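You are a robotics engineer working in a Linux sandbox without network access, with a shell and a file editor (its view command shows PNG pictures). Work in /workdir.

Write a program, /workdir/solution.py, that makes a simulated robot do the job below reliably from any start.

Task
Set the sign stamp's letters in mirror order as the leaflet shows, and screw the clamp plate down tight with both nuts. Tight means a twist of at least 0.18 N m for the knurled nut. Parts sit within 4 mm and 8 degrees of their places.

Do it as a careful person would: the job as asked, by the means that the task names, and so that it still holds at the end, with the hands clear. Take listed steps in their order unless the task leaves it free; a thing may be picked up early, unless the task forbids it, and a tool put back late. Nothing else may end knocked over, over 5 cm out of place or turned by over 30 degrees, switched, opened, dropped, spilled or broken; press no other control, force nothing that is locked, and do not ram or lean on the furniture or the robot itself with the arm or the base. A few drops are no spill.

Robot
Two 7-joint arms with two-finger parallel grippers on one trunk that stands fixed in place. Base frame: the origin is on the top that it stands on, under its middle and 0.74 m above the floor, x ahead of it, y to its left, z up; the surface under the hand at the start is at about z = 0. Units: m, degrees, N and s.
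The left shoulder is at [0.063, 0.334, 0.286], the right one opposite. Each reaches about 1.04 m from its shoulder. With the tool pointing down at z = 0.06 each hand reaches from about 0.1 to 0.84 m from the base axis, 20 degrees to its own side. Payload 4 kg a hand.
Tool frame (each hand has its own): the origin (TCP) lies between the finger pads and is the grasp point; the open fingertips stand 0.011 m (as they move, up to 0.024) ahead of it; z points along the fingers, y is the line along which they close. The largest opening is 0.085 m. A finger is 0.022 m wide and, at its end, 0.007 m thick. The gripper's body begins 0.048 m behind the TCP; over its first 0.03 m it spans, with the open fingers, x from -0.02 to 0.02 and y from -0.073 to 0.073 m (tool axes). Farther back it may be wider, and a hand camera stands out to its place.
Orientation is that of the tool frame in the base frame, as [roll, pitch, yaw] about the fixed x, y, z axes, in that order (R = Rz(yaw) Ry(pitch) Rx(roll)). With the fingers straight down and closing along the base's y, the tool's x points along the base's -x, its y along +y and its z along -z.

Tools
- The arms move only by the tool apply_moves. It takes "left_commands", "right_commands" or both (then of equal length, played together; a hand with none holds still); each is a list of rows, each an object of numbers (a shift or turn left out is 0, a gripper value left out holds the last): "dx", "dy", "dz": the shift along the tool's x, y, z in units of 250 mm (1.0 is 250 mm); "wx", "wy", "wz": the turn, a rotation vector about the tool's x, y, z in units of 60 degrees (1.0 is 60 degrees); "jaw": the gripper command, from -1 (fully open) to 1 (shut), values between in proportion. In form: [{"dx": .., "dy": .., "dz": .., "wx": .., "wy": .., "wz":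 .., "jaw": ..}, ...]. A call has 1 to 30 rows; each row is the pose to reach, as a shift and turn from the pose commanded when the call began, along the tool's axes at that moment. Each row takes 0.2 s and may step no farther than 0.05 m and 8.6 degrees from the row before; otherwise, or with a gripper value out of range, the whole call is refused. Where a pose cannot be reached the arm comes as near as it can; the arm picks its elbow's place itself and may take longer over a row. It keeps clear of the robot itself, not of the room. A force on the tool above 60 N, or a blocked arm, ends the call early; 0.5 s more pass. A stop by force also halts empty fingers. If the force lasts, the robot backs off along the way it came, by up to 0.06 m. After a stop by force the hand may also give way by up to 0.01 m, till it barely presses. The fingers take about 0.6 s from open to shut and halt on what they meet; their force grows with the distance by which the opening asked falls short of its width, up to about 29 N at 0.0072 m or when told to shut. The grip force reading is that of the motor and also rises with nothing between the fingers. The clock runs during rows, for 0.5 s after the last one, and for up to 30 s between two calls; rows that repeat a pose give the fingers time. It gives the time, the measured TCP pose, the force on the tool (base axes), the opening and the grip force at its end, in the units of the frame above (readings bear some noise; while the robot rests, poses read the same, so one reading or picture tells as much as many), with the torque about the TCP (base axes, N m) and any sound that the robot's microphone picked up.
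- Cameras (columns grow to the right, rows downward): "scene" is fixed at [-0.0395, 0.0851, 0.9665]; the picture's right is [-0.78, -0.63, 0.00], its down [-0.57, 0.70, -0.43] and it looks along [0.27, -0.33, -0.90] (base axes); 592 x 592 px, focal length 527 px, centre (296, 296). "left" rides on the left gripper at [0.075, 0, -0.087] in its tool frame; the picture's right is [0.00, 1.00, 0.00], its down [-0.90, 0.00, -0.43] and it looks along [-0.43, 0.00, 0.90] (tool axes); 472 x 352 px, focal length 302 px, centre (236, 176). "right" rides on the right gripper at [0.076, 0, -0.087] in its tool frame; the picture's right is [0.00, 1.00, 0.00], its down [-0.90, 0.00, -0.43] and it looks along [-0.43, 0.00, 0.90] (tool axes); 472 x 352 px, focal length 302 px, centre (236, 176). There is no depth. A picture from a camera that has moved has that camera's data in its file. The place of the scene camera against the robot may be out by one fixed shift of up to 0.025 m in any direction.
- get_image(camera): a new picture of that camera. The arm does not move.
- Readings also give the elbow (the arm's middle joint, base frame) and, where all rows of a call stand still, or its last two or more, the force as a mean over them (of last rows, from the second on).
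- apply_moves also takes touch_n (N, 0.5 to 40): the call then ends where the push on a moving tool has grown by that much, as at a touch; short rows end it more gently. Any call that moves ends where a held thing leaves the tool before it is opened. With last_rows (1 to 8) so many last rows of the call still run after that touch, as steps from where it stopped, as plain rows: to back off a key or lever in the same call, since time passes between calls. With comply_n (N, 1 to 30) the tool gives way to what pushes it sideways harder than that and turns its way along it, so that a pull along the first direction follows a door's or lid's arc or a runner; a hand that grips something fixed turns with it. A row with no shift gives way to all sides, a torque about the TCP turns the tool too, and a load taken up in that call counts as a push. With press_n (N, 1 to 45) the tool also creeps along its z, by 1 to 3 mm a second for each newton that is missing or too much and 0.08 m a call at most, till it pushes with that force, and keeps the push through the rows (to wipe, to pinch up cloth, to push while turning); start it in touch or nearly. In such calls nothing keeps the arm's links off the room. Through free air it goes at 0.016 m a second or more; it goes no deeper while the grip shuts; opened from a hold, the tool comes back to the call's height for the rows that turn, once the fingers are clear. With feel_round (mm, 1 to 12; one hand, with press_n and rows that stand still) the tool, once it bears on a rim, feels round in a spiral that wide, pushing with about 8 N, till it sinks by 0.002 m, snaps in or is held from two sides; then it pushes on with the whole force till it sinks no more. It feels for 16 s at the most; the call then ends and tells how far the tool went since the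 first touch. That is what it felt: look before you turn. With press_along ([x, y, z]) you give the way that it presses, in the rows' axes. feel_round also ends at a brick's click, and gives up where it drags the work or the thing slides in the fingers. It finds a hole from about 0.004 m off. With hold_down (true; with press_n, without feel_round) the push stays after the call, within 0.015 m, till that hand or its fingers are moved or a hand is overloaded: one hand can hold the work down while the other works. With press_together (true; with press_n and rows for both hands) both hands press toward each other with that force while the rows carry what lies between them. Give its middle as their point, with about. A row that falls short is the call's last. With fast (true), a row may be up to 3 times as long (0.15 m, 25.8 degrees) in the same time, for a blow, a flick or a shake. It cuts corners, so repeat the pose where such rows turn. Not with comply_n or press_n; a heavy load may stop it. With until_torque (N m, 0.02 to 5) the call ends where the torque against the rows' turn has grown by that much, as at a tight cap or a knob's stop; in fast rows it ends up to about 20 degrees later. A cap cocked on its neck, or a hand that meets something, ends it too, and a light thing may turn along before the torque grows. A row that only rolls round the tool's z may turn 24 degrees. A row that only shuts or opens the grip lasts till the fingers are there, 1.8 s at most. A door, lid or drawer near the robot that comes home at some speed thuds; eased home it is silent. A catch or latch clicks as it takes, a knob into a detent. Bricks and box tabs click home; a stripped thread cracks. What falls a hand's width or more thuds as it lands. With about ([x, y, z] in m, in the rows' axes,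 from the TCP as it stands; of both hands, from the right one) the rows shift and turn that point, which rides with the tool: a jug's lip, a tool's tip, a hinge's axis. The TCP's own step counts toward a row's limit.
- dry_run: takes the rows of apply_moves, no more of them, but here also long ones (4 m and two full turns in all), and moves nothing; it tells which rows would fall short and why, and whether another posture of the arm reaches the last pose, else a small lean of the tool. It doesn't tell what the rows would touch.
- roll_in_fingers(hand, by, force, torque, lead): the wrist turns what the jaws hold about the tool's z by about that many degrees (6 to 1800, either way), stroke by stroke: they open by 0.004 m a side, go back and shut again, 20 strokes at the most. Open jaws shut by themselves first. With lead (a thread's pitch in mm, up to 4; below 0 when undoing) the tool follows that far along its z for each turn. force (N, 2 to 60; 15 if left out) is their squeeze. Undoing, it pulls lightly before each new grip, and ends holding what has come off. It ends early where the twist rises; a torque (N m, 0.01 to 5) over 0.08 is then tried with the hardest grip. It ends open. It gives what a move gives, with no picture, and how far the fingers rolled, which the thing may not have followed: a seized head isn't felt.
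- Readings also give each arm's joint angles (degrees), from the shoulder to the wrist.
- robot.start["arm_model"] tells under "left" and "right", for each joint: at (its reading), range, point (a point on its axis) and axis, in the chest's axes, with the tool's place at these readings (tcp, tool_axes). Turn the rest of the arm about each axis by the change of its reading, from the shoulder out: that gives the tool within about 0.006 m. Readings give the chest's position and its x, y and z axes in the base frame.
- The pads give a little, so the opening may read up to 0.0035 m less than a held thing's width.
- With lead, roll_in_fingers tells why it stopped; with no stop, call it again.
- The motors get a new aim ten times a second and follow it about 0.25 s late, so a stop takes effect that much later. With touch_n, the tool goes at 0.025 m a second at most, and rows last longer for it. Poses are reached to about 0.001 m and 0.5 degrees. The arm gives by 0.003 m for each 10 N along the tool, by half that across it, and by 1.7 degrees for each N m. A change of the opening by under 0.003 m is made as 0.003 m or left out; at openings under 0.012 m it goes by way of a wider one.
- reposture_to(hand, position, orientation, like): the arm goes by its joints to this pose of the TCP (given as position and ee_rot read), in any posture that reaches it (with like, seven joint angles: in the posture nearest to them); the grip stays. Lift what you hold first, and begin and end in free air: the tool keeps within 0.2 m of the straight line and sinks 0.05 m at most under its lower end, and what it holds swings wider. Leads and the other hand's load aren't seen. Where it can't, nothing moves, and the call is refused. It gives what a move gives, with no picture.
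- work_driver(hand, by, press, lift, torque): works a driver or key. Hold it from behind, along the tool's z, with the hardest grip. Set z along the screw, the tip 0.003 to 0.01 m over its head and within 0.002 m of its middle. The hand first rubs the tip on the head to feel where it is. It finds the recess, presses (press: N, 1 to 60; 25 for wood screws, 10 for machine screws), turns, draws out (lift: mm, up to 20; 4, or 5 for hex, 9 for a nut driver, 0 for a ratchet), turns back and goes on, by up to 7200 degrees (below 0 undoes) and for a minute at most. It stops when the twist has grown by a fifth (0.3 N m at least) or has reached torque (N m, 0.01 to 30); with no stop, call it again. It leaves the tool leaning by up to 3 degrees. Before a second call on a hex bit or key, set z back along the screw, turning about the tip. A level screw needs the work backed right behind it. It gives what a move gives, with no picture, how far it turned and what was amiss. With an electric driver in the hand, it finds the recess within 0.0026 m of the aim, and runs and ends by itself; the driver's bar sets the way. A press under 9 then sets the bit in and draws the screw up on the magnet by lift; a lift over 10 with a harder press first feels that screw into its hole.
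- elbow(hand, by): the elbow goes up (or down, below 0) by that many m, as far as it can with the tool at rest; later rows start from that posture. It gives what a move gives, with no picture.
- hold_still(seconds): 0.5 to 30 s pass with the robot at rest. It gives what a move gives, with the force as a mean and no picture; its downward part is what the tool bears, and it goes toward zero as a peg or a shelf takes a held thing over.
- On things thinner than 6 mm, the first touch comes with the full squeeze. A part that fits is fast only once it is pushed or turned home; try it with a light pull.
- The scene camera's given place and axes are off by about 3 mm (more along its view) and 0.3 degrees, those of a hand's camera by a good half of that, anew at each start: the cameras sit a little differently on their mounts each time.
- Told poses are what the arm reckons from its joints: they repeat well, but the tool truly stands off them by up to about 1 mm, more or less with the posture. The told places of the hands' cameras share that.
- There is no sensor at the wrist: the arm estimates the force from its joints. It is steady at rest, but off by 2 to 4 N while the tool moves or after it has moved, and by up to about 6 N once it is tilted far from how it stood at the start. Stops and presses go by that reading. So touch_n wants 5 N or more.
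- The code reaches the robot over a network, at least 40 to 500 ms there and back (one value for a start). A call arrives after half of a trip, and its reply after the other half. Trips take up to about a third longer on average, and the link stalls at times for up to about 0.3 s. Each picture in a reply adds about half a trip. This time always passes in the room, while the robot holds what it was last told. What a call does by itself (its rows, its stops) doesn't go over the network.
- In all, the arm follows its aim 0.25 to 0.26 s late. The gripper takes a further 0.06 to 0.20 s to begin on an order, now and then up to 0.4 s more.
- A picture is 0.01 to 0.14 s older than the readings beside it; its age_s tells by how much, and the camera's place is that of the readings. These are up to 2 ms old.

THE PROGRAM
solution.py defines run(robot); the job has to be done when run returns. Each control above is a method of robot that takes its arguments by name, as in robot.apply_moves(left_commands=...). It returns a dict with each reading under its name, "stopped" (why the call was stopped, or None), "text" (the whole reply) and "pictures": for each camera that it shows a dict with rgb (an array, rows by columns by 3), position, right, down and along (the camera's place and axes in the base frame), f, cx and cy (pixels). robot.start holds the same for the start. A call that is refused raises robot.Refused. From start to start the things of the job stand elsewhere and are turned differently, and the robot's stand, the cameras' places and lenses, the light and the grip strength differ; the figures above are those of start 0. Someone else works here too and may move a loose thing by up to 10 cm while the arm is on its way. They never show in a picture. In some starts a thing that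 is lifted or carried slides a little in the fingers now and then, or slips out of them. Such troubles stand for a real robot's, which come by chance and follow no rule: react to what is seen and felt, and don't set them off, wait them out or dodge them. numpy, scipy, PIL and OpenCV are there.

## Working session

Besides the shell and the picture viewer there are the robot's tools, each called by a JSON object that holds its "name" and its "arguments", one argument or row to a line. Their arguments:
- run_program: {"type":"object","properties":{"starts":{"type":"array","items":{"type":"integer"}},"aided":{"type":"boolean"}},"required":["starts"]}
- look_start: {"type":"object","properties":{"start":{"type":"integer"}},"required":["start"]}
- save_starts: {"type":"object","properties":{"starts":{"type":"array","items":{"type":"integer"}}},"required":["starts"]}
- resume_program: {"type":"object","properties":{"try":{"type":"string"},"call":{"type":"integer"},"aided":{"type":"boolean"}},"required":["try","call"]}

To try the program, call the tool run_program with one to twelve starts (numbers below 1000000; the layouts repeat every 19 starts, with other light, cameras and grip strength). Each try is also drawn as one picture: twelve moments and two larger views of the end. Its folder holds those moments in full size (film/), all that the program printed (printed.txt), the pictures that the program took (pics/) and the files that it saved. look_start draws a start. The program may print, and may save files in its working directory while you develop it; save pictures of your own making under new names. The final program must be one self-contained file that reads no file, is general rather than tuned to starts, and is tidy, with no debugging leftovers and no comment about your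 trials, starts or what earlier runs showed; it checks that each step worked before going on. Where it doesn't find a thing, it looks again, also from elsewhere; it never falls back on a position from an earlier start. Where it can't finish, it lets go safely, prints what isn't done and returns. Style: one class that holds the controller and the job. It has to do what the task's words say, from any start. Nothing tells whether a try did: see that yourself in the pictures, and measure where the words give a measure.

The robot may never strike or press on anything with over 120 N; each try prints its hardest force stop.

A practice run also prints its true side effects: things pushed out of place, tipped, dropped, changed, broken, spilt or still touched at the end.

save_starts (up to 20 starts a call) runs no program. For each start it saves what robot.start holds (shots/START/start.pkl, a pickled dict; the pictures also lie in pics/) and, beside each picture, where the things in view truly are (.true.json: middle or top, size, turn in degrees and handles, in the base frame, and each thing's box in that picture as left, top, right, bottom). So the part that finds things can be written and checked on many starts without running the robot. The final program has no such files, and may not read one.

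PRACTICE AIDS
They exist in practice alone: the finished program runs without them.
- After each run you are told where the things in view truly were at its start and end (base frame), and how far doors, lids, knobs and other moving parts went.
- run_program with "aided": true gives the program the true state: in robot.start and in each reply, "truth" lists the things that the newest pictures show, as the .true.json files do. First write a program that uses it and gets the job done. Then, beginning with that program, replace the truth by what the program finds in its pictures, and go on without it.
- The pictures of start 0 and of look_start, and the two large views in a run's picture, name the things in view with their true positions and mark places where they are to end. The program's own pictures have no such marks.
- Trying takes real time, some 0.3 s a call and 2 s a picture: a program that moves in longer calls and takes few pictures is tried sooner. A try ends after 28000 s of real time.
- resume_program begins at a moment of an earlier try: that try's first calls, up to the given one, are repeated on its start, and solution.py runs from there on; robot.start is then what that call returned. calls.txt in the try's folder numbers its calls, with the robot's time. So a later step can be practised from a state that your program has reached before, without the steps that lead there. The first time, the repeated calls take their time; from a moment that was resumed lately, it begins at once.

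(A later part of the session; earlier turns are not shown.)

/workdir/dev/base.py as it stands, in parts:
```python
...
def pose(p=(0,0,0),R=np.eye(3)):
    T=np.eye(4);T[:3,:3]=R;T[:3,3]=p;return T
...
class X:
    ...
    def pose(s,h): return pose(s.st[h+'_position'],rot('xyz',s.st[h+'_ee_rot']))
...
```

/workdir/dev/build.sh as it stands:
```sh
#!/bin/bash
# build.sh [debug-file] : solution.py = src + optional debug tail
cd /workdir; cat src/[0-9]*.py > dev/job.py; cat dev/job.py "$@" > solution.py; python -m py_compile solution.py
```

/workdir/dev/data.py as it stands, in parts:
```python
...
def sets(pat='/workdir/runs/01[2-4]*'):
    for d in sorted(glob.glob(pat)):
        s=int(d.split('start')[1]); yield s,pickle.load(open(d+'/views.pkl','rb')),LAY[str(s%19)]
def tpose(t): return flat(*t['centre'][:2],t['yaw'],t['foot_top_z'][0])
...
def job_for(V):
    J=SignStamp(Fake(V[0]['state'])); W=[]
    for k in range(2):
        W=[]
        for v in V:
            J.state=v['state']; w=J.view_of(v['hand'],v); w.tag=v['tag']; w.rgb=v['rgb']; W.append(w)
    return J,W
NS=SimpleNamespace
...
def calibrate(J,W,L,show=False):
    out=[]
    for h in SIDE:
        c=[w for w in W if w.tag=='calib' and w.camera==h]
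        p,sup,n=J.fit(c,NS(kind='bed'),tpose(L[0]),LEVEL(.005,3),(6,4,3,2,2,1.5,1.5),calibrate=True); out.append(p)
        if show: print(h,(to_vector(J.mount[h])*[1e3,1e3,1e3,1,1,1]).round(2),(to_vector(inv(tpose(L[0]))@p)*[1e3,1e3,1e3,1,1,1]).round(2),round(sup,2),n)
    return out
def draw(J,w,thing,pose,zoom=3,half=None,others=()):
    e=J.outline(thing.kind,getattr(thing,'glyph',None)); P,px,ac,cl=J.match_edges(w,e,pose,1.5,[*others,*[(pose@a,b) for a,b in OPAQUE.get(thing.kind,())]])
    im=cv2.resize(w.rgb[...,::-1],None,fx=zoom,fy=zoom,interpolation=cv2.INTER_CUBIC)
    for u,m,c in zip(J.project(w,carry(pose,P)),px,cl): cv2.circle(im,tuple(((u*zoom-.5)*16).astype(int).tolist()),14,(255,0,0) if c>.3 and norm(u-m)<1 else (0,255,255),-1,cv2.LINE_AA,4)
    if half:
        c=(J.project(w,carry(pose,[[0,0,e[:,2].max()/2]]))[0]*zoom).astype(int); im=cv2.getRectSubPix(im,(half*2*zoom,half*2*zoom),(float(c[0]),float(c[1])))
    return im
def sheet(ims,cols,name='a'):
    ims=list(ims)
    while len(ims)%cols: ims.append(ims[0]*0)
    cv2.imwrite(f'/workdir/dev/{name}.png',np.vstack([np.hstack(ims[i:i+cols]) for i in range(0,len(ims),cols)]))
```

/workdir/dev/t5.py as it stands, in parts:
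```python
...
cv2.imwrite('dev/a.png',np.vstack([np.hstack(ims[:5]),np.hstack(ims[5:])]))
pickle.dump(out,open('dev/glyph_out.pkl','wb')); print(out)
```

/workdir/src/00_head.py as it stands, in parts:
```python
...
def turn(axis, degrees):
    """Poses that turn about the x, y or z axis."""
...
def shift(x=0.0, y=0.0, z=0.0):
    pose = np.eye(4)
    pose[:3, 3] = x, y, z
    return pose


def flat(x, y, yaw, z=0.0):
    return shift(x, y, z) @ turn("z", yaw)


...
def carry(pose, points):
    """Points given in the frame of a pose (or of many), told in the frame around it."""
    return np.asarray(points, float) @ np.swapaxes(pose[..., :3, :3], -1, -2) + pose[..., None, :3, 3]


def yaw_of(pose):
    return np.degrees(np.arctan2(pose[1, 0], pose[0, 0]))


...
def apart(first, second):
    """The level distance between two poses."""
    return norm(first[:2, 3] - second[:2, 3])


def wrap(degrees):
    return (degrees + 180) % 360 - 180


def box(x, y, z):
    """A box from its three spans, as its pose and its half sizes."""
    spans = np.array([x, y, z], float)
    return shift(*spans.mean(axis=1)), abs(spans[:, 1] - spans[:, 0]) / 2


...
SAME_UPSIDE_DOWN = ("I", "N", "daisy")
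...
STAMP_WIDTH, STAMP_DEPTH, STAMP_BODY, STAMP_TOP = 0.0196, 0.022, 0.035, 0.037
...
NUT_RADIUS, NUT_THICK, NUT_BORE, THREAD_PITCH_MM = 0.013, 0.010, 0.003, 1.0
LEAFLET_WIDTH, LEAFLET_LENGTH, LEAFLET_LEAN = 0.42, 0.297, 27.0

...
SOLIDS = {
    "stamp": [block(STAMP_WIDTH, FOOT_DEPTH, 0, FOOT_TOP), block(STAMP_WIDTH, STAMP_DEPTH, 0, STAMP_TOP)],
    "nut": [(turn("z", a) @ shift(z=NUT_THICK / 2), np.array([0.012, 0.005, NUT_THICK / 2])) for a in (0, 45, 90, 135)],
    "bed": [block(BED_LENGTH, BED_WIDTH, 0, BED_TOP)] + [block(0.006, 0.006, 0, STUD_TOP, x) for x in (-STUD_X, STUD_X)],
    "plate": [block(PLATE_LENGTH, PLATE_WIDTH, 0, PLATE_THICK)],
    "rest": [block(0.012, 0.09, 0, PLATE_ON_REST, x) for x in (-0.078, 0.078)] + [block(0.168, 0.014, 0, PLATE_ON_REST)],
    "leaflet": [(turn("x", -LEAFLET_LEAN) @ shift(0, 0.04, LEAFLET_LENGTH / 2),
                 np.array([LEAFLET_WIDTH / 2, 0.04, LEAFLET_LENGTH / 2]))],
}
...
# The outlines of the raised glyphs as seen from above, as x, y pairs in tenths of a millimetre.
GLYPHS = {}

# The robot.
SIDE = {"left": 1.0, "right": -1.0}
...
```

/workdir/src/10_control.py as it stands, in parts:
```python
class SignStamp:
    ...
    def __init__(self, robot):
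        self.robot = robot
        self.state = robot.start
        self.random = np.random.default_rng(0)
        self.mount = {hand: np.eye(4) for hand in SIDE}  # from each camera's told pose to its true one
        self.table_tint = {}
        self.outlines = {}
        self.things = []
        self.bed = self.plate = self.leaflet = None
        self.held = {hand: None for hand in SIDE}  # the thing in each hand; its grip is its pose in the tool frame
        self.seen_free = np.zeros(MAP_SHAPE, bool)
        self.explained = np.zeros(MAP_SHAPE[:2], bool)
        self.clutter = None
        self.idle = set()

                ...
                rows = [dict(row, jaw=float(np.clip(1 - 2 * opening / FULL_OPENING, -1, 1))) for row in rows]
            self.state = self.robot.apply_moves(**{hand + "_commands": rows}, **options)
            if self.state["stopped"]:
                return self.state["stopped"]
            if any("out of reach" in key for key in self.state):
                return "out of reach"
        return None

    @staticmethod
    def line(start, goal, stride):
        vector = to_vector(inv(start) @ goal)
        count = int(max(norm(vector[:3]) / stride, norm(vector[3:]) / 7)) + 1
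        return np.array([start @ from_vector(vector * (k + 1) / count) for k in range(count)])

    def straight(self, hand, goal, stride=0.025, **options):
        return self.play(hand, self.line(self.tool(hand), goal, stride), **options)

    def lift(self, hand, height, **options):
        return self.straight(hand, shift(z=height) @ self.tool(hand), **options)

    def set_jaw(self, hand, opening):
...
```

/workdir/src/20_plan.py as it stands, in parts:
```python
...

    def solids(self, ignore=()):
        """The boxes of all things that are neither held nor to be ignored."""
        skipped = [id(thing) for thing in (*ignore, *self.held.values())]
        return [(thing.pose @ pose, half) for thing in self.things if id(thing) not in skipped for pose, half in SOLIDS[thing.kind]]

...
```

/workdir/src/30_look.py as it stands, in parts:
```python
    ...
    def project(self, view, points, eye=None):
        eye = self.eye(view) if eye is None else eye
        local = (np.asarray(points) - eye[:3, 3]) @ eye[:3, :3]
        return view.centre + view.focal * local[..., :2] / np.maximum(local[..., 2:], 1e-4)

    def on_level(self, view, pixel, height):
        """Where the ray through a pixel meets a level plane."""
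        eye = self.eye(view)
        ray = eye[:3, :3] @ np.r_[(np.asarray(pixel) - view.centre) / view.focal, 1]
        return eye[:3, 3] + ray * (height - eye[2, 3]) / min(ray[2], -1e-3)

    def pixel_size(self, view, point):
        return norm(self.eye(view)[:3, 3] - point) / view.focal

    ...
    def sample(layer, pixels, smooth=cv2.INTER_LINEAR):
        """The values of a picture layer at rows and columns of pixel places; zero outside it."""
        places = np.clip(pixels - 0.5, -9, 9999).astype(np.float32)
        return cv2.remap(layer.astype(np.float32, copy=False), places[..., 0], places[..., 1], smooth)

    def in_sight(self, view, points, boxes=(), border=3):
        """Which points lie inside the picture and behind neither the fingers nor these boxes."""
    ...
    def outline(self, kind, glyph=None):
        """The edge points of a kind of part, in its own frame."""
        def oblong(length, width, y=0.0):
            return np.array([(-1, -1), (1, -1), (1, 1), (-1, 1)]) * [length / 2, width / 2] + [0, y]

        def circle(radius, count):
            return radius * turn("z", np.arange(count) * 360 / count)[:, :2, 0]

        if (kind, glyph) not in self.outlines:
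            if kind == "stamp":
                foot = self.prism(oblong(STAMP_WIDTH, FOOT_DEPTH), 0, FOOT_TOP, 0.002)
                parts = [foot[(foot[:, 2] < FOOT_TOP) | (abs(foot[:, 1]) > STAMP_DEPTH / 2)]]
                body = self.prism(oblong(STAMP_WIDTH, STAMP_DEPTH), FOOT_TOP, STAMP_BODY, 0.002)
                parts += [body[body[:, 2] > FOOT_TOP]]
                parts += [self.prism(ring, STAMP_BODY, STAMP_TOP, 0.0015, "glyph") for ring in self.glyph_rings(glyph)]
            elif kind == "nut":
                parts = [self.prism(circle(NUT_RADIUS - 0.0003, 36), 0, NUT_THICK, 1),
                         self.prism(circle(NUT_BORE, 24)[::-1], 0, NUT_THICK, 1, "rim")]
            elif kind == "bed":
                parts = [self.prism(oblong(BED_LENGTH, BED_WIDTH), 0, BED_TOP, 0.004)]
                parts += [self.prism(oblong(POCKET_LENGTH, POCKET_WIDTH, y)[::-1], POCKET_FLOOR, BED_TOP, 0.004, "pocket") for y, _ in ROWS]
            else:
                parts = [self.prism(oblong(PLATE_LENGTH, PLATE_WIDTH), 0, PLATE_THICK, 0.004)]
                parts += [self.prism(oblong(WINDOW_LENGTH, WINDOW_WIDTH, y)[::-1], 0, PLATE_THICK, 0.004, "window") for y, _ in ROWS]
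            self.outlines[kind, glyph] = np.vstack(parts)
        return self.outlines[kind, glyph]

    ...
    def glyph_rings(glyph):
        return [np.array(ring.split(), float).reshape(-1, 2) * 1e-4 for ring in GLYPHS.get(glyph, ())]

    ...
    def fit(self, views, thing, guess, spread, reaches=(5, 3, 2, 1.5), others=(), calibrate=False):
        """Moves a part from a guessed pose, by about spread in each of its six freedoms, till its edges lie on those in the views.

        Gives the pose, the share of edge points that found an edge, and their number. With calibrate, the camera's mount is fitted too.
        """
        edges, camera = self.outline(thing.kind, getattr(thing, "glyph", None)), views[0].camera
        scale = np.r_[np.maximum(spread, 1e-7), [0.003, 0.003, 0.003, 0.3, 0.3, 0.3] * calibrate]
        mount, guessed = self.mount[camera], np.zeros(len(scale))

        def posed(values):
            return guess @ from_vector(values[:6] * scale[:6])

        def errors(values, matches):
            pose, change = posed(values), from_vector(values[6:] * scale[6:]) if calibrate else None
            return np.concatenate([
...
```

View /workdir/dev/a.png

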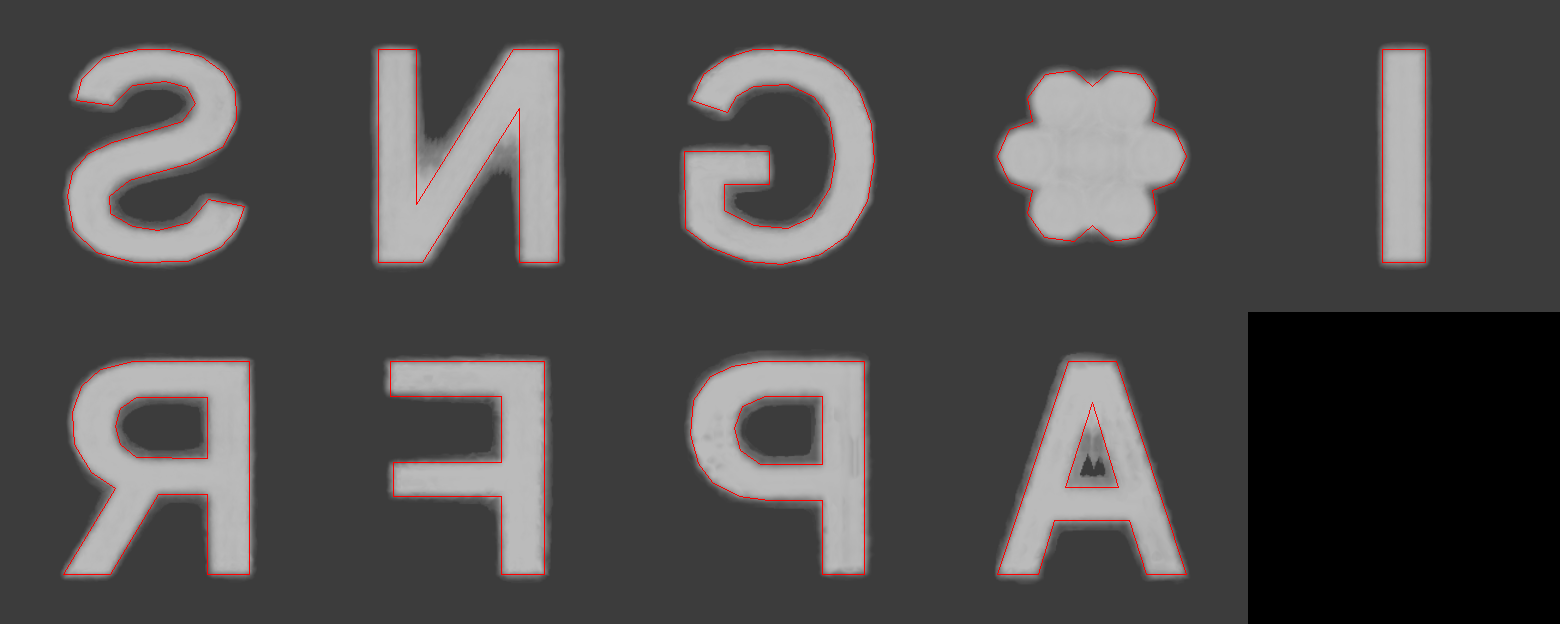

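```bash
cd /workdir && python - <<'EOF'
import pickle,textwrap,re
out=pickle.load(open('dev/glyph_out.pkl','rb'))
out['daisy']=[out['daisy'][0].replace('-39 68','-40 68')]
lines=['GLYPHS = {']
for k in ['A','F','G','I','N','P','R','S','daisy']:
    head='    "%s": ['%k; rings=[]
    for r in out[k]:
        nums=r.split(); pairs=[' '.join(nums[i:i+2]) for i in range(0,len(nums),2)]
        cur='';parts=[]
        for p in pairs:
            if len(cur)+len(p)>108: parts.append(cur); cur=''
            cur+=p+' '
        parts.append(cur.rstrip())
        rings.append(('\n'+' '*len(head)).join('"%s"'%q for q in parts))
    lines.append(head+(',\n'+' '*len(head)).join(rings)+'],')
lines.append('}')
s=open('src/00_head.py').read()
s=s.replace('GLYPHS = {}','\n'.join(lines))
s=s.replace('LEAFLET_WIDTH, LEAFLET_LENGTH, LEAFLET_LEAN = 0.42, 0.297, 27.0','LEAFLET_WIDTH, LEAFLET_LENGTH, LEAFLET_LEAN, WALL_BEHIND = 0.42, 0.33, 25.0, 0.185')
s=s.replace('''np.array([LEAFLET_WIDTH / 2, 0.04, LEAFLET_LENGTH / 2]))],''','''np.array([LEAFLET_WIDTH / 2 + 0.04, 0.04, LEAFLET_LENGTH / 2])),
                box((-1, 1), (WALL_BEHIND, WALL_BEHIND + 0.3), (0, 1.5))],''')
open('src/00_head.py','w').write(s)
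s=open('src/30_look.py').read()
s=s.replace('[0.003, 0.003, 0.003, 0.3, 0.3, 0.3] * calibrate','[0.003, 0.003, 0.005, 0.3, 0.3, 0.3] * calibrate')
open('src/30_look.py','w').write(s)
EOF
cat > src/35_find.py <<'EOF'

    # ---------------------------------------------------------------- finding things

    @staticmethod
    def grid(middle, count, step):
        """A level square of points about a middle, with x along the columns and y along the rows."""
        offsets = (np.arange(count) - (count - 1) / 2) * step
        return np.stack(np.broadcast_arrays(offsets[None], offsets[:, None], 0.0), axis=-1) + middle

    def blobs(self, view, mask, height, least, most):
        """The whole patches of a mask that would have an area in this range at that height: each one's middle and pixels."""
        count, labels, stats, middles = cv2.connectedComponentsWithStats(mask.astype(np.uint8))
        eye, hidden = self.eye(view), self.solids_of(self.leaflet) if self.leaflet else ()
        for k in np.flatnonzero(stats[1:, 4] > 12) + 1:
            point = self.on_level(view, middles[k] + 0.5, height)
            depth = (point - eye[:3, 3]) @ eye[:3, 2]
            area = stats[k, 4] * depth ** 3 / (view.focal ** 2 * (eye[2, 3] - height))
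            if least < area < most and depth < 0.6 and self.in_sight(view, self.grid(point, 2, 0.013), hidden).all():
                yield point, labels == k

    def glyph_bank(self):
        """Each glyph at each turn: its name and turn, where its stamp stands from its middle of area, and a small picture."""
        if self.bank is None:
            names, offsets, pictures = [], [], []
            for glyph, yaw in itertools.product(GLYPHS, range(0, 360, 5)):
                rings = [ring @ turn("z", yaw)[:2, :2].T for ring in self.glyph_rings(glyph)]
                fine = cv2.fillPoly(np.zeros((256, 256), np.uint8), [np.int32(ring / PATCH_STEP * 8 + 128) for ring in rings], 255)
                middle = np.argwhere(fine).mean(axis=0)[::-1]
                fine = cv2.getRectSubPix(fine, (256, 256), tuple(middle.tolist()))
                picture = cv2.GaussianBlur(cv2.resize(fine, (32, 32), interpolation=cv2.INTER_AREA).astype(float), (0, 0), 0.8)
                names.append((glyph, yaw))
                offsets.append((127.5 - middle) * PATCH_STEP / 8)
                pictures.append(unit(picture.ravel() - picture.mean()))
            self.bank = names, np.array(offsets), np.array(pictures)
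        return self.bank

    def likeness(self, view, glyph, pose):
        """How well the red in a picture agrees with a raised glyph on a stamp at this pose, from -1 to 1."""
        pixels = self.project(view, carry(pose, [[0, 0, STAMP_TOP]]))[0]
        half = int(0.0135 / self.pixel_size(view, pose[:3, 3] + STAMP_TOP * pose[:3, 2])) + 1
        corner = np.round(pixels) - half

        def drawn(rings, height):
            rings = [self.project(view, carry(pose, np.c_[ring, np.full(len(ring), height)])) for ring in rings]
            return cv2.fillPoly(np.zeros((8 * half, 8 * half), np.uint8), [np.int32((ring - corner) * 64 - 8) for ring in rings], 1, shift=4)

        fine = np.max([drawn(self.glyph_rings(glyph), height) for height in np.linspace(STAMP_BODY, STAMP_TOP, 4)], axis=0)
        face = drawn([oblong(STAMP_WIDTH + 0.001, STAMP_DEPTH + 0.001)], STAMP_TOP - 0.001)[2::4, 2::4] > 0
        wanted = cv2.GaussianBlur(cv2.resize(fine.astype(float), (2 * half, 2 * half), interpolation=cv2.INTER_AREA), (0, 0), 0.7)[face]
        seen = self.sample(view.redness, self.grid(np.r_[corner + half, 0], 2 * half, 1)[..., :2])[face]
        return float(unit(wanted - wanted.mean()) @ unit(seen - seen.mean()))

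    def stamps_in(self, view):
        """The stamps that stand on the table in a picture."""
        names, offsets, pictures = self.glyph_bank()
        for point, pixels in self.blobs(view, view.red, STAMP_TOP - 0.001, 3e-5, 2.9e-4):
            redness = view.redness * cv2.dilate(pixels.astype(np.uint8), np.ones((5, 5)))
            for _ in range(2):
                points = self.grid(point, 32, PATCH_STEP)
                patch = self.sample(redness, self.project(view, points))
                point = np.average(points.reshape(-1, 3), axis=0, weights=patch.ravel() + 1e-9)
            scores = pictures @ unit(patch.ravel() - patch.mean())
            rounds = scores.reshape(len(GLYPHS), -1)
            peaks = np.flatnonzero((rounds == ndimage.maximum_filter1d(rounds, 9, mode="wrap")) & (rounds > max(0.72, scores.max() - 0.07)))
            peaks = [k for k in peaks[np.argsort(-scores[peaks])] if names[k][0] not in SAME_UPSIDE_DOWN or names[k][1] < 180]
            readings = []
            for k in peaks[:5]:
                stamp = SimpleNamespace(kind="stamp", glyph=names[k][0], blur=self.pixel_size(view, point))
                stamp.pose, support, _ = self.fit([view], stamp, flat(*point[:2] + offsets[k], names[k][1]), level(0.001, 4), (2.5, 1.5))
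                stamp.support, stamp.like = support, self.likeness(view, stamp.glyph, stamp.pose)
                readings.append(stamp)
            if readings:
                yield readings

    def nuts_in(self, view):
        """The nuts that lie on the table in a picture."""
        brass = ndimage.binary_fill_holes(cv2.morphologyEx(view.brass.astype(np.uint8), cv2.MORPH_CLOSE, np.ones((3, 3))))
        for point, _ in self.blobs(view, brass, 0.7 * NUT_THICK, 2.5e-4, 1.1e-3):
            nut = SimpleNamespace(kind="nut", glyph=None, blur=self.pixel_size(view, point))
            nut.pose, nut.support, _ = self.fit([view], nut, shift(*point[:2]), level(0.003, 0), (0.003 / nut.blur, 2, 1.5))
            yield nut
EOF
python - <<'EOF'
s=open('/workdir/src/00_head.py').read()
s=s.replace('''def box(x, y, z):''','''def unit(vector):
    return vector / (norm(vector) + 1e-12)


def level(distance, degrees):
    """The spread, in six freedoms, of a thing that can only slide and turn on a level top."""
    return [distance, distance, 0, 0, 0, degrees]


def oblong(length, width, y=0.0):
    return np.array([(-1, -1), (1, -1), (1, 1), (-1, 1)]) * [length / 2, width / 2] + [0, y]


def circle(radius, count):
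    return radius * turn("z", np.arange(count) * 360 / count)[:, :2, 0]


def box(x, y, z):''')
s=s.replace("# The robot.","PATCH_STEP = 0.0009  # the size of a pixel in the small pictures by which glyphs are told apart\n\n# The robot.").replace("}\n\nPATCH_STEP","}\nPATCH_STEP")
open('/workdir/src/00_head.py','w').write(s)
s=open('/workdir/src/30_look.py').read()
a=s.index('        def oblong'); b=s.index('        if (kind, glyph) not in')
s=s[:a]+s[b:]
open('/workdir/src/30_look.py','w').write(s)
s=open('/workdir/src/10_control.py').read()
s=s.replace("        self.outlines = {}\n","        self.outlines, self.bank = {}, None\n")
open('/workdir/src/10_control.py','w').write(s)
s=open('/workdir/src/20_plan.py').read()
s=s.replace('''    def solids(self, ignore=()):''','''    @staticmethod
    def solids_of(thing):
        return [(thing.pose @ pose, half) for pose, half in SOLIDS[thing.kind]]

    def solids(self, ignore=()):''').replace("return [(thing.pose @ pose, half) for thing in self.things if id(thing) not in skipped for pose, half in SOLIDS[thing.kind]]","return [solid for thing in self.things if id(thing) not in skipped for solid in self.solids_of(thing)]")
open('/workdir/src/20_plan.py','w').write(s)
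EOF
bash dev/build.sh; cat > dev/t6.py <<'EOF'
from data import *
import time
def gname(t): n=t['name'].split()[-2]; return n.upper() if len(n)==1 else n
rows=[];nuts=[];miss=[];tm=[]
for s,V,L in sets():
    J,W=job_for(V); calibrate(J,W,L)
    for i,w in enumerate(W):
        c=time.time(); R=list(J.stamps_in(w)); Nn=list(J.nuts_in(w)); tm.append(time.time()-c); got=set()
        for rd in R:
            t=min([t for t in L if 'stamp' in t['name']],key=lambda t:apart(tpose(t),rd[0].pose)); d=apart(tpose(t),rd[0].pose)
            r=[]
            for st in rd:
                dy=wrap(yaw_of(st.pose)-t['yaw'])
                if st.glyph in SAME_UPSIDE_DOWN: dy=(dy+90)%180-90
                r.append((st.glyph,round(dy),round(st.support,2),round(st.like,3),d<.012 and st.glyph==gname(t) and abs(dy)<12))
            rows.append((s,i,d,gname(t),rd[0].blur,r)); got.add(id(t))
        for n in Nn:
            t=min([t for t in L if 'nut' in t['name']],key=lambda t:apart(tpose(t),n.pose)); nuts.append((s,i,apart(tpose(t),n.pose),n.support,n.blur)); got.add(id(t))
        for t in L:
            if id(t) not in got and('stamp' in t['name'] or 'nut' in t['name']) and J.in_sight(w,J.grid(np.r_[t['centre'][:2],t['foot_top_z'][1]],2,.03)).all(): miss.append((s,i,t['name'],round(J.pixel_size(w,t['centre'])*1e3,2)))
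pickle.dump((rows,nuts,miss),open('t6.pkl','wb'))
print(np.mean(tm),np.max(tm),len(rows),len(miss),miss[:60])
T=[r for r in rows if r[2]<.012];F=[r for r in rows if r[2]>=.012]
for wt in (0,.05,.1,.2,.5,10):
    bad=[r for r in T if not max(r[5],key=lambda q:q[3]+wt*q[2])[4]]; print(wt,len(T),len(bad),sum(r[4]<.0007 for r in bad))
for r in T:
    if not max(r[5],key=lambda q:q[3]+.2*q[2])[4]: print(r[:2],r[3],round(r[4]*1e3,2),[q[:4] for q in r[5]])
b=np.array([max(r[5],key=lambda q:q[3]+.2*q[2])[2:4] for r in T]); print('true',np.percentile(b,[0,1,5,50],axis=0).T)
b=np.array([max(r[5],key=lambda q:q[3]+.2*q[2])[2:4] for r in F]); print('false',len(F),np.percentile(b,[50,95,99,100],axis=0).T)
n=np.array(nuts); print('nuts true',np.percentile(n[n[:,2]<.01,3],[0,5,50]),(n[:,2]<.01).sum(),np.percentile(n[n[:,2]<.01,2],[50,95,100]),'false',n[n[:,2]>.01][:,[0,1,3]].tolist())
EOF
cd dev && time python t6.py
```

```text
0.03341112096430892 0.28276920318603516 587 18 [(1, 0, 'letter i stamp', np.float64(1.64)), (1, 1, 'letter i stamp', np.float64(1.44)), (12, 2, 'letter i stamp', np.float64(1.5)), (12, 2, 'knurled nut', np.float64(1.41)), (12, 4, 'knurled nut', np.float64(1.46)), (12, 5, 'letter i stamp', np.float64(1.38)), (12, 7, 'letter g stamp', np.float64(1.3)), (17, 3, 'letter i stamp', np.float64(1.52)), (17, 4, 'letter i stamp', np.float64(1.55)), (17, 4, 'knurled nut', np.float64(1.37)), (17, 11, 'knurled nut', np.float64(1.42)), (17, 21, 'knurled nut', np.float64(0.63)), (2, 8, 'letter g stamp', np.float64(1.64)), (5, 2, 'letter s stamp', np.float64(1.6)), (5, 4, 'letter g stamp', np.float64(1.68)), (5, 5, 'letter g stamp', np.float64(1.47)), (8, 8, 'letter g stamp', np.float64(1.66)), (9, 0, 'knurled nut', np.float64(1.25))]
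0 480 88 14
0.05 480 24 0
0.1 480 24 0
0.2 480 25 0
0.5 480 25 0
10 480 28 0
(1, 0) P 1.42 [('I', 9, 0.48, 0.602), ('F', -7, 0.65, 0.742)]
(1, 2) S 1.24 [('S', 178, 0.93, 0.893)]
(1, 3) G 1.4 [('G', -13, 0.64, 0.888)]
(20, 2) S 1.24 [('S', 179, 0.97, 0.925)]
(20, 3) R 1.36 [('I', 0, 0.53, 0.483)]
(20, 3) R 1.37 [('I', 7, 0.64, 0.619)]
(20, 3) G 1.4 [('I', 0, 0.64, 0.509)]
(20, 3) N 1.31 [('I', 8, 0.49, 0.603), ('daisy', -88, 0.52, 0.279), ('daisy', -23, 0.36, 0.386), ('daisy', 38, 0.4, 0.448)]
(20, 3) N 1.31 [('I', 5, 0.51, 0.664)]
(12, 6) F 1.3 [('I', 3, 0.67, 0.808)]
(17, 3) N 1.41 [('I', 18, 0.55, 0.356), ('daisy', -75, 0.42, 0.275), ('daisy', -18, 0.38, 0.316), ('daisy', 43, 0.4, 0.411)]
(17, 3) N 1.42 [('daisy', -81, 0.32, 0.319), ('daisy', -19, 0.56, 0.327), ('daisy', 44, 0.37, 0.401)]
(17, 4) P 1.31 [('I', 2, 0.47, 0.676), ('F', -9, 0.75, 0.732)]
(17, 5) P 1.59 [('I', 4, 0.45, 0.723), ('F', -5, 0.89, 0.775)]
(2, 7) S 1.59 [('S', 179, 0.93, 0.898)]
(2, 8) N 1.39 [('I', 13, 0.47, 0.517)]
(2, 8) N 1.4 [('I', 8, 0.5, 0.647)]
(2, 9) R 1.27 [('I', -1, 0.68, 0.257)]
(2, 9) R 1.27 [('I', 2, 0.69, 0.609)]
(5, 2) N 1.38 [('daisy', 35, 0.45, 0.4), ('daisy', -83, 0.51, 0.273), ('daisy', -26, 0.46, 0.362)]
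(5, 2) N 1.39 [('I', 6, 0.53, 0.598)]
(5, 5) S 1.63 [('S', -2, 0.96, 0.888), ('S', 177, 0.97, 0.887)]
(8, 7) G 1.36 [('I', 4, 0.62, 0.573)]
(8, 9) N 1.42 [('I', 9, 0.46, 0.601)]
(9, 4) P 1.45 [('I', 4, 0.68, 0.672)]
true [[0.37  0.486 0.83  0.93 ]
 [0.257 0.504 0.893 0.949]]
false 107 [[0.34  0.627 0.679 0.77 ]
 [0.738 0.9   0.934 0.935]]
nuts true [0.403 0.682 0.971] 108 [0.001 0.003 0.003] false [[17.0, 0.0, 0.5549572706222534], [17.0, 3.0, 0.5264440178871155], [2.0, 0.0, 0.6301184296607971], [2.0, 4.0, 0.702580988407135], [5.0, 1.0, 0.541869580745697], [8.0, 0.0, 0.6544704437255859], [9.0, 1.0, 0.6036438941955566]]
real	0m15.368s
user	0m21.834s
sys	0m0.485s
```

```bash
cd /workdir && for th in 0.08 0.13 0.18; do sed -i -E "s/self.blobs\(view, view.red[a-z >0-9.]*, STAMP_TOP - 0.001, 3e-5, [0-9.e-]+\)/self.blobs(view, view.redness > $th, STAMP_TOP - 0.001, 3e-5, 3.6e-4)/" src/35_find.py; bash dev/build.sh; (cd dev; echo == $th; python t6.py | sed 's/np.float64//g' | cut -c1-700); done
```

```text
== 0.08
0.04135308730400215 0.3220396041870117 938 6 [(12, 2, 'knurled nut', (1.41)), (12, 4, 'knurled nut', (1.46)), (17, 4, 'knurled nut', (1.37)), (17, 11, 'knurled nut', (1.42)), (17, 21, 'knurled nut', (0.63)), (9, 0, 'knurled nut', (1.25))]
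0 488 65 14
0.05 488 0 0
0.1 488 0 0
0.2 488 0 0
0.5 488 0 0
10 488 4 0
true [[0.74  0.83  0.87  0.94 ]
 [0.88  0.899 0.915 0.949]]
false 450 [[0.42  0.615 0.725 0.8  ]
 [0.609 0.879 0.901 0.934]]
nuts true [0.403 0.682 0.971] 108 [0.001 0.003 0.003] false [[17.0, 0.0, 0.5549572706222534], [17.0, 3.0, 0.5264440178871155], [2.0, 0.0, 0.6301184296607971], [2.0, 4.0, 0.702580988407135], [5.0, 1.0, 0.541869580745697], [8.0, 0.0, 0.6544704437255859], [9.0, 1.0, 0.6036438941955566]]
== 0.13
0.04359073861170623 0.4427657127380371 941 6 [(12, 2, 'knurled nut', (1.41)), (12, 4, 'knurled nut', (1.46)), (17, 4, 'knurled nut', (1.37)), (17, 11, 'knurled nut', (1.42)), (17, 21, 'knurled nut', (0.63)), (9, 0, 'knurled nut', (1.25))]
0 488 64 14
0.05 488 0 0
0.1 488 0 0
0.2 488 0 0
0.5 488 0 0
10 488 3 0
true [[0.78  0.83  0.87  0.94 ]
 [0.88  0.899 0.915 0.949]]
false 453 [[0.45  0.66  0.725 0.77 ]
 [0.528 0.869 0.901 0.934]]
nuts true [0.403 0.682 0.971] 108 [0.001 0.003 0.003] false [[17.0, 0.0, 0.5549572706222534], [17.0, 3.0, 0.5264440178871155], [2.0, 0.0, 0.6301184296607971], [2.0, 4.0, 0.702580988407135], [5.0, 1.0, 0.541869580745697], [8.0, 0.0, 0.6544704437255859], [9.0, 1.0, 0.6036438941955566]]
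== 0.18
0.040734974004454534 0.45143580436706543 886 6 [(12, 2, 'knurled nut', (1.41)), (12, 4, 'knurled nut', (1.46)), (17, 4, 'knurled nut', (1.37)), (17, 11, 'knurled nut', (1.42)), (17, 21, 'knurled nut', (0.63)), (9, 0, 'knurled nut', (1.25))]
0 489 64 14
0.05 489 0 0
0.1 489 0 0
0.2 489 0 0
0.5 489 0 0
10 489 3 0
true [[0.77  0.83  0.87  0.94 ]
 [0.88  0.899 0.915 0.949]]
false 397 [[0.46  0.66  0.72  0.75 ]
 [0.53  0.878 0.901 0.934]]
nuts true [0.403 0.682 0.971] 108 [0.001 0.003 0.003] false [[17.0, 0.0, 0.5549572706222534], [17.0, 3.0, 0.5264440178871155], [2.0, 0.0, 0.6301184296607971], [2.0, 4.0, 0.702580988407135], [5.0, 1.0, 0.541869580745697], [8.0, 0.0, 0.6544704437255859], [9.0, 1.0, 0.6036438941955566]]
```

```bash
cd /workdir && sed -i -E "s/view.redness > 0.18/view.redness > 0.13/" src/35_find.py && grep -n "redness >" src/35_find.py && bash dev/build.sh && cat > dev/t7.py <<'EOF'
from data import *
rows=[];nr=[];ims=[]
for s,V,L in sets():
    J,W=job_for(V); calibrate(J,W,L)
    for i,w in enumerate(W):
        for rd in J.stamps_in(w):
            st=max(rd,key=lambda q:q.like+.2*q.support)
            t=min([t for t in L if 'stamp' in t['name']],key=lambda t:apart(tpose(t),st.pose)); d=apart(tpose(t),st.pose)
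            ring=carry(st.pose,np.c_[circle(.034,40),np.full(40,.018)]); ok=J.in_sight(w,ring)
            tb=J.sample(w.table,J.project(w,ring)[None])[0][ok].mean() if ok.any() else 0
            pp=J.sample(w.paper,J.project(w,ring)[None])[0][ok].mean() if ok.any() else 0
            rows.append((d<.012,st.support,st.like,tb,pp))
        for n in J.nuts_in(w):
            t=min([t for t in L if 'nut' in t['name']],key=lambda t:apart(tpose(t),n.pose))
            ring=carry(n.pose,np.c_[circle(.024,40),np.full(40,.005)]); ok=J.in_sight(w,ring)
            nr.append((apart(tpose(t),n.pose)<.01,n.support,J.sample(w.table,J.project(w,ring)[None])[0][ok].mean()))
            if nr[-1][0] and n.support<.75: ims.append(draw(J,w,n,n.pose,4,22))
        for t in L:
            if 'nut' in t['name'] and (s,i) in [(12,2),(12,4),(17,4),(17,11),(17,21),(9,0)] and J.in_sight(w,np.array([t['centre']])).all():
                ims.append(draw(J,w,NS(kind='nut'),tpose(t),4,22)); u=J.project(w,t['centre']); m=cv2.getRectSubPix(w.brass.astype(np.uint8)*255,(44,44),tuple(u.tolist())); ims.append(cv2.cvtColor(cv2.resize(m,(176,176),interpolation=0),8))
r=np.array(rows,float); T=r[r[:,0]>0]; F=r[(r[:,0]==0)&(r[:,1]>.55)&(r[:,2]>.8)]
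print('true',np.percentile(T[:,1:],[0,1,5,50,99,100],axis=0).T); print('false',len(F),np.percentile(F[:,1:],[0,50,95,100],axis=0).T)
n=np.array(nr,float); print(np.percentile(n[n[:,0]>0][:,1:],[0,5,50],axis=0).T, n[n[:,0]==0])
sheet(ims,9)
EOF
cd dev && python t7.py
```

```text
56:        for point, pixels in self.blobs(view, view.redness > 0.13, STAMP_TOP - 0.001, 3e-5, 3.6e-4):
true [[0.781 0.83  0.868 0.937 1.    1.   ]
 [0.88  0.898 0.915 0.949 0.99  0.997]
 [0.368 0.636 0.895 1.    1.    1.   ]
 [0.    0.    0.    0.    0.117 0.4  ]]
false 4 [[0.55  0.554 0.643 0.659]
 [0.801 0.812 0.86  0.868]
 [0.225 0.25  0.626 0.688]
 [0.    0.682 0.737 0.745]]
[[0.403 0.682 0.971]
 [0.767 0.982 1.   ]] [[0.    0.555 0.   ]
 [0.    0.526 0.   ]
 [0.    0.63  0.   ]
 [0.    0.703 0.   ]
 [0.    0.542 0.   ]
 [0.    0.654 0.   ]
 [0.    0.604 0.   ]]
```

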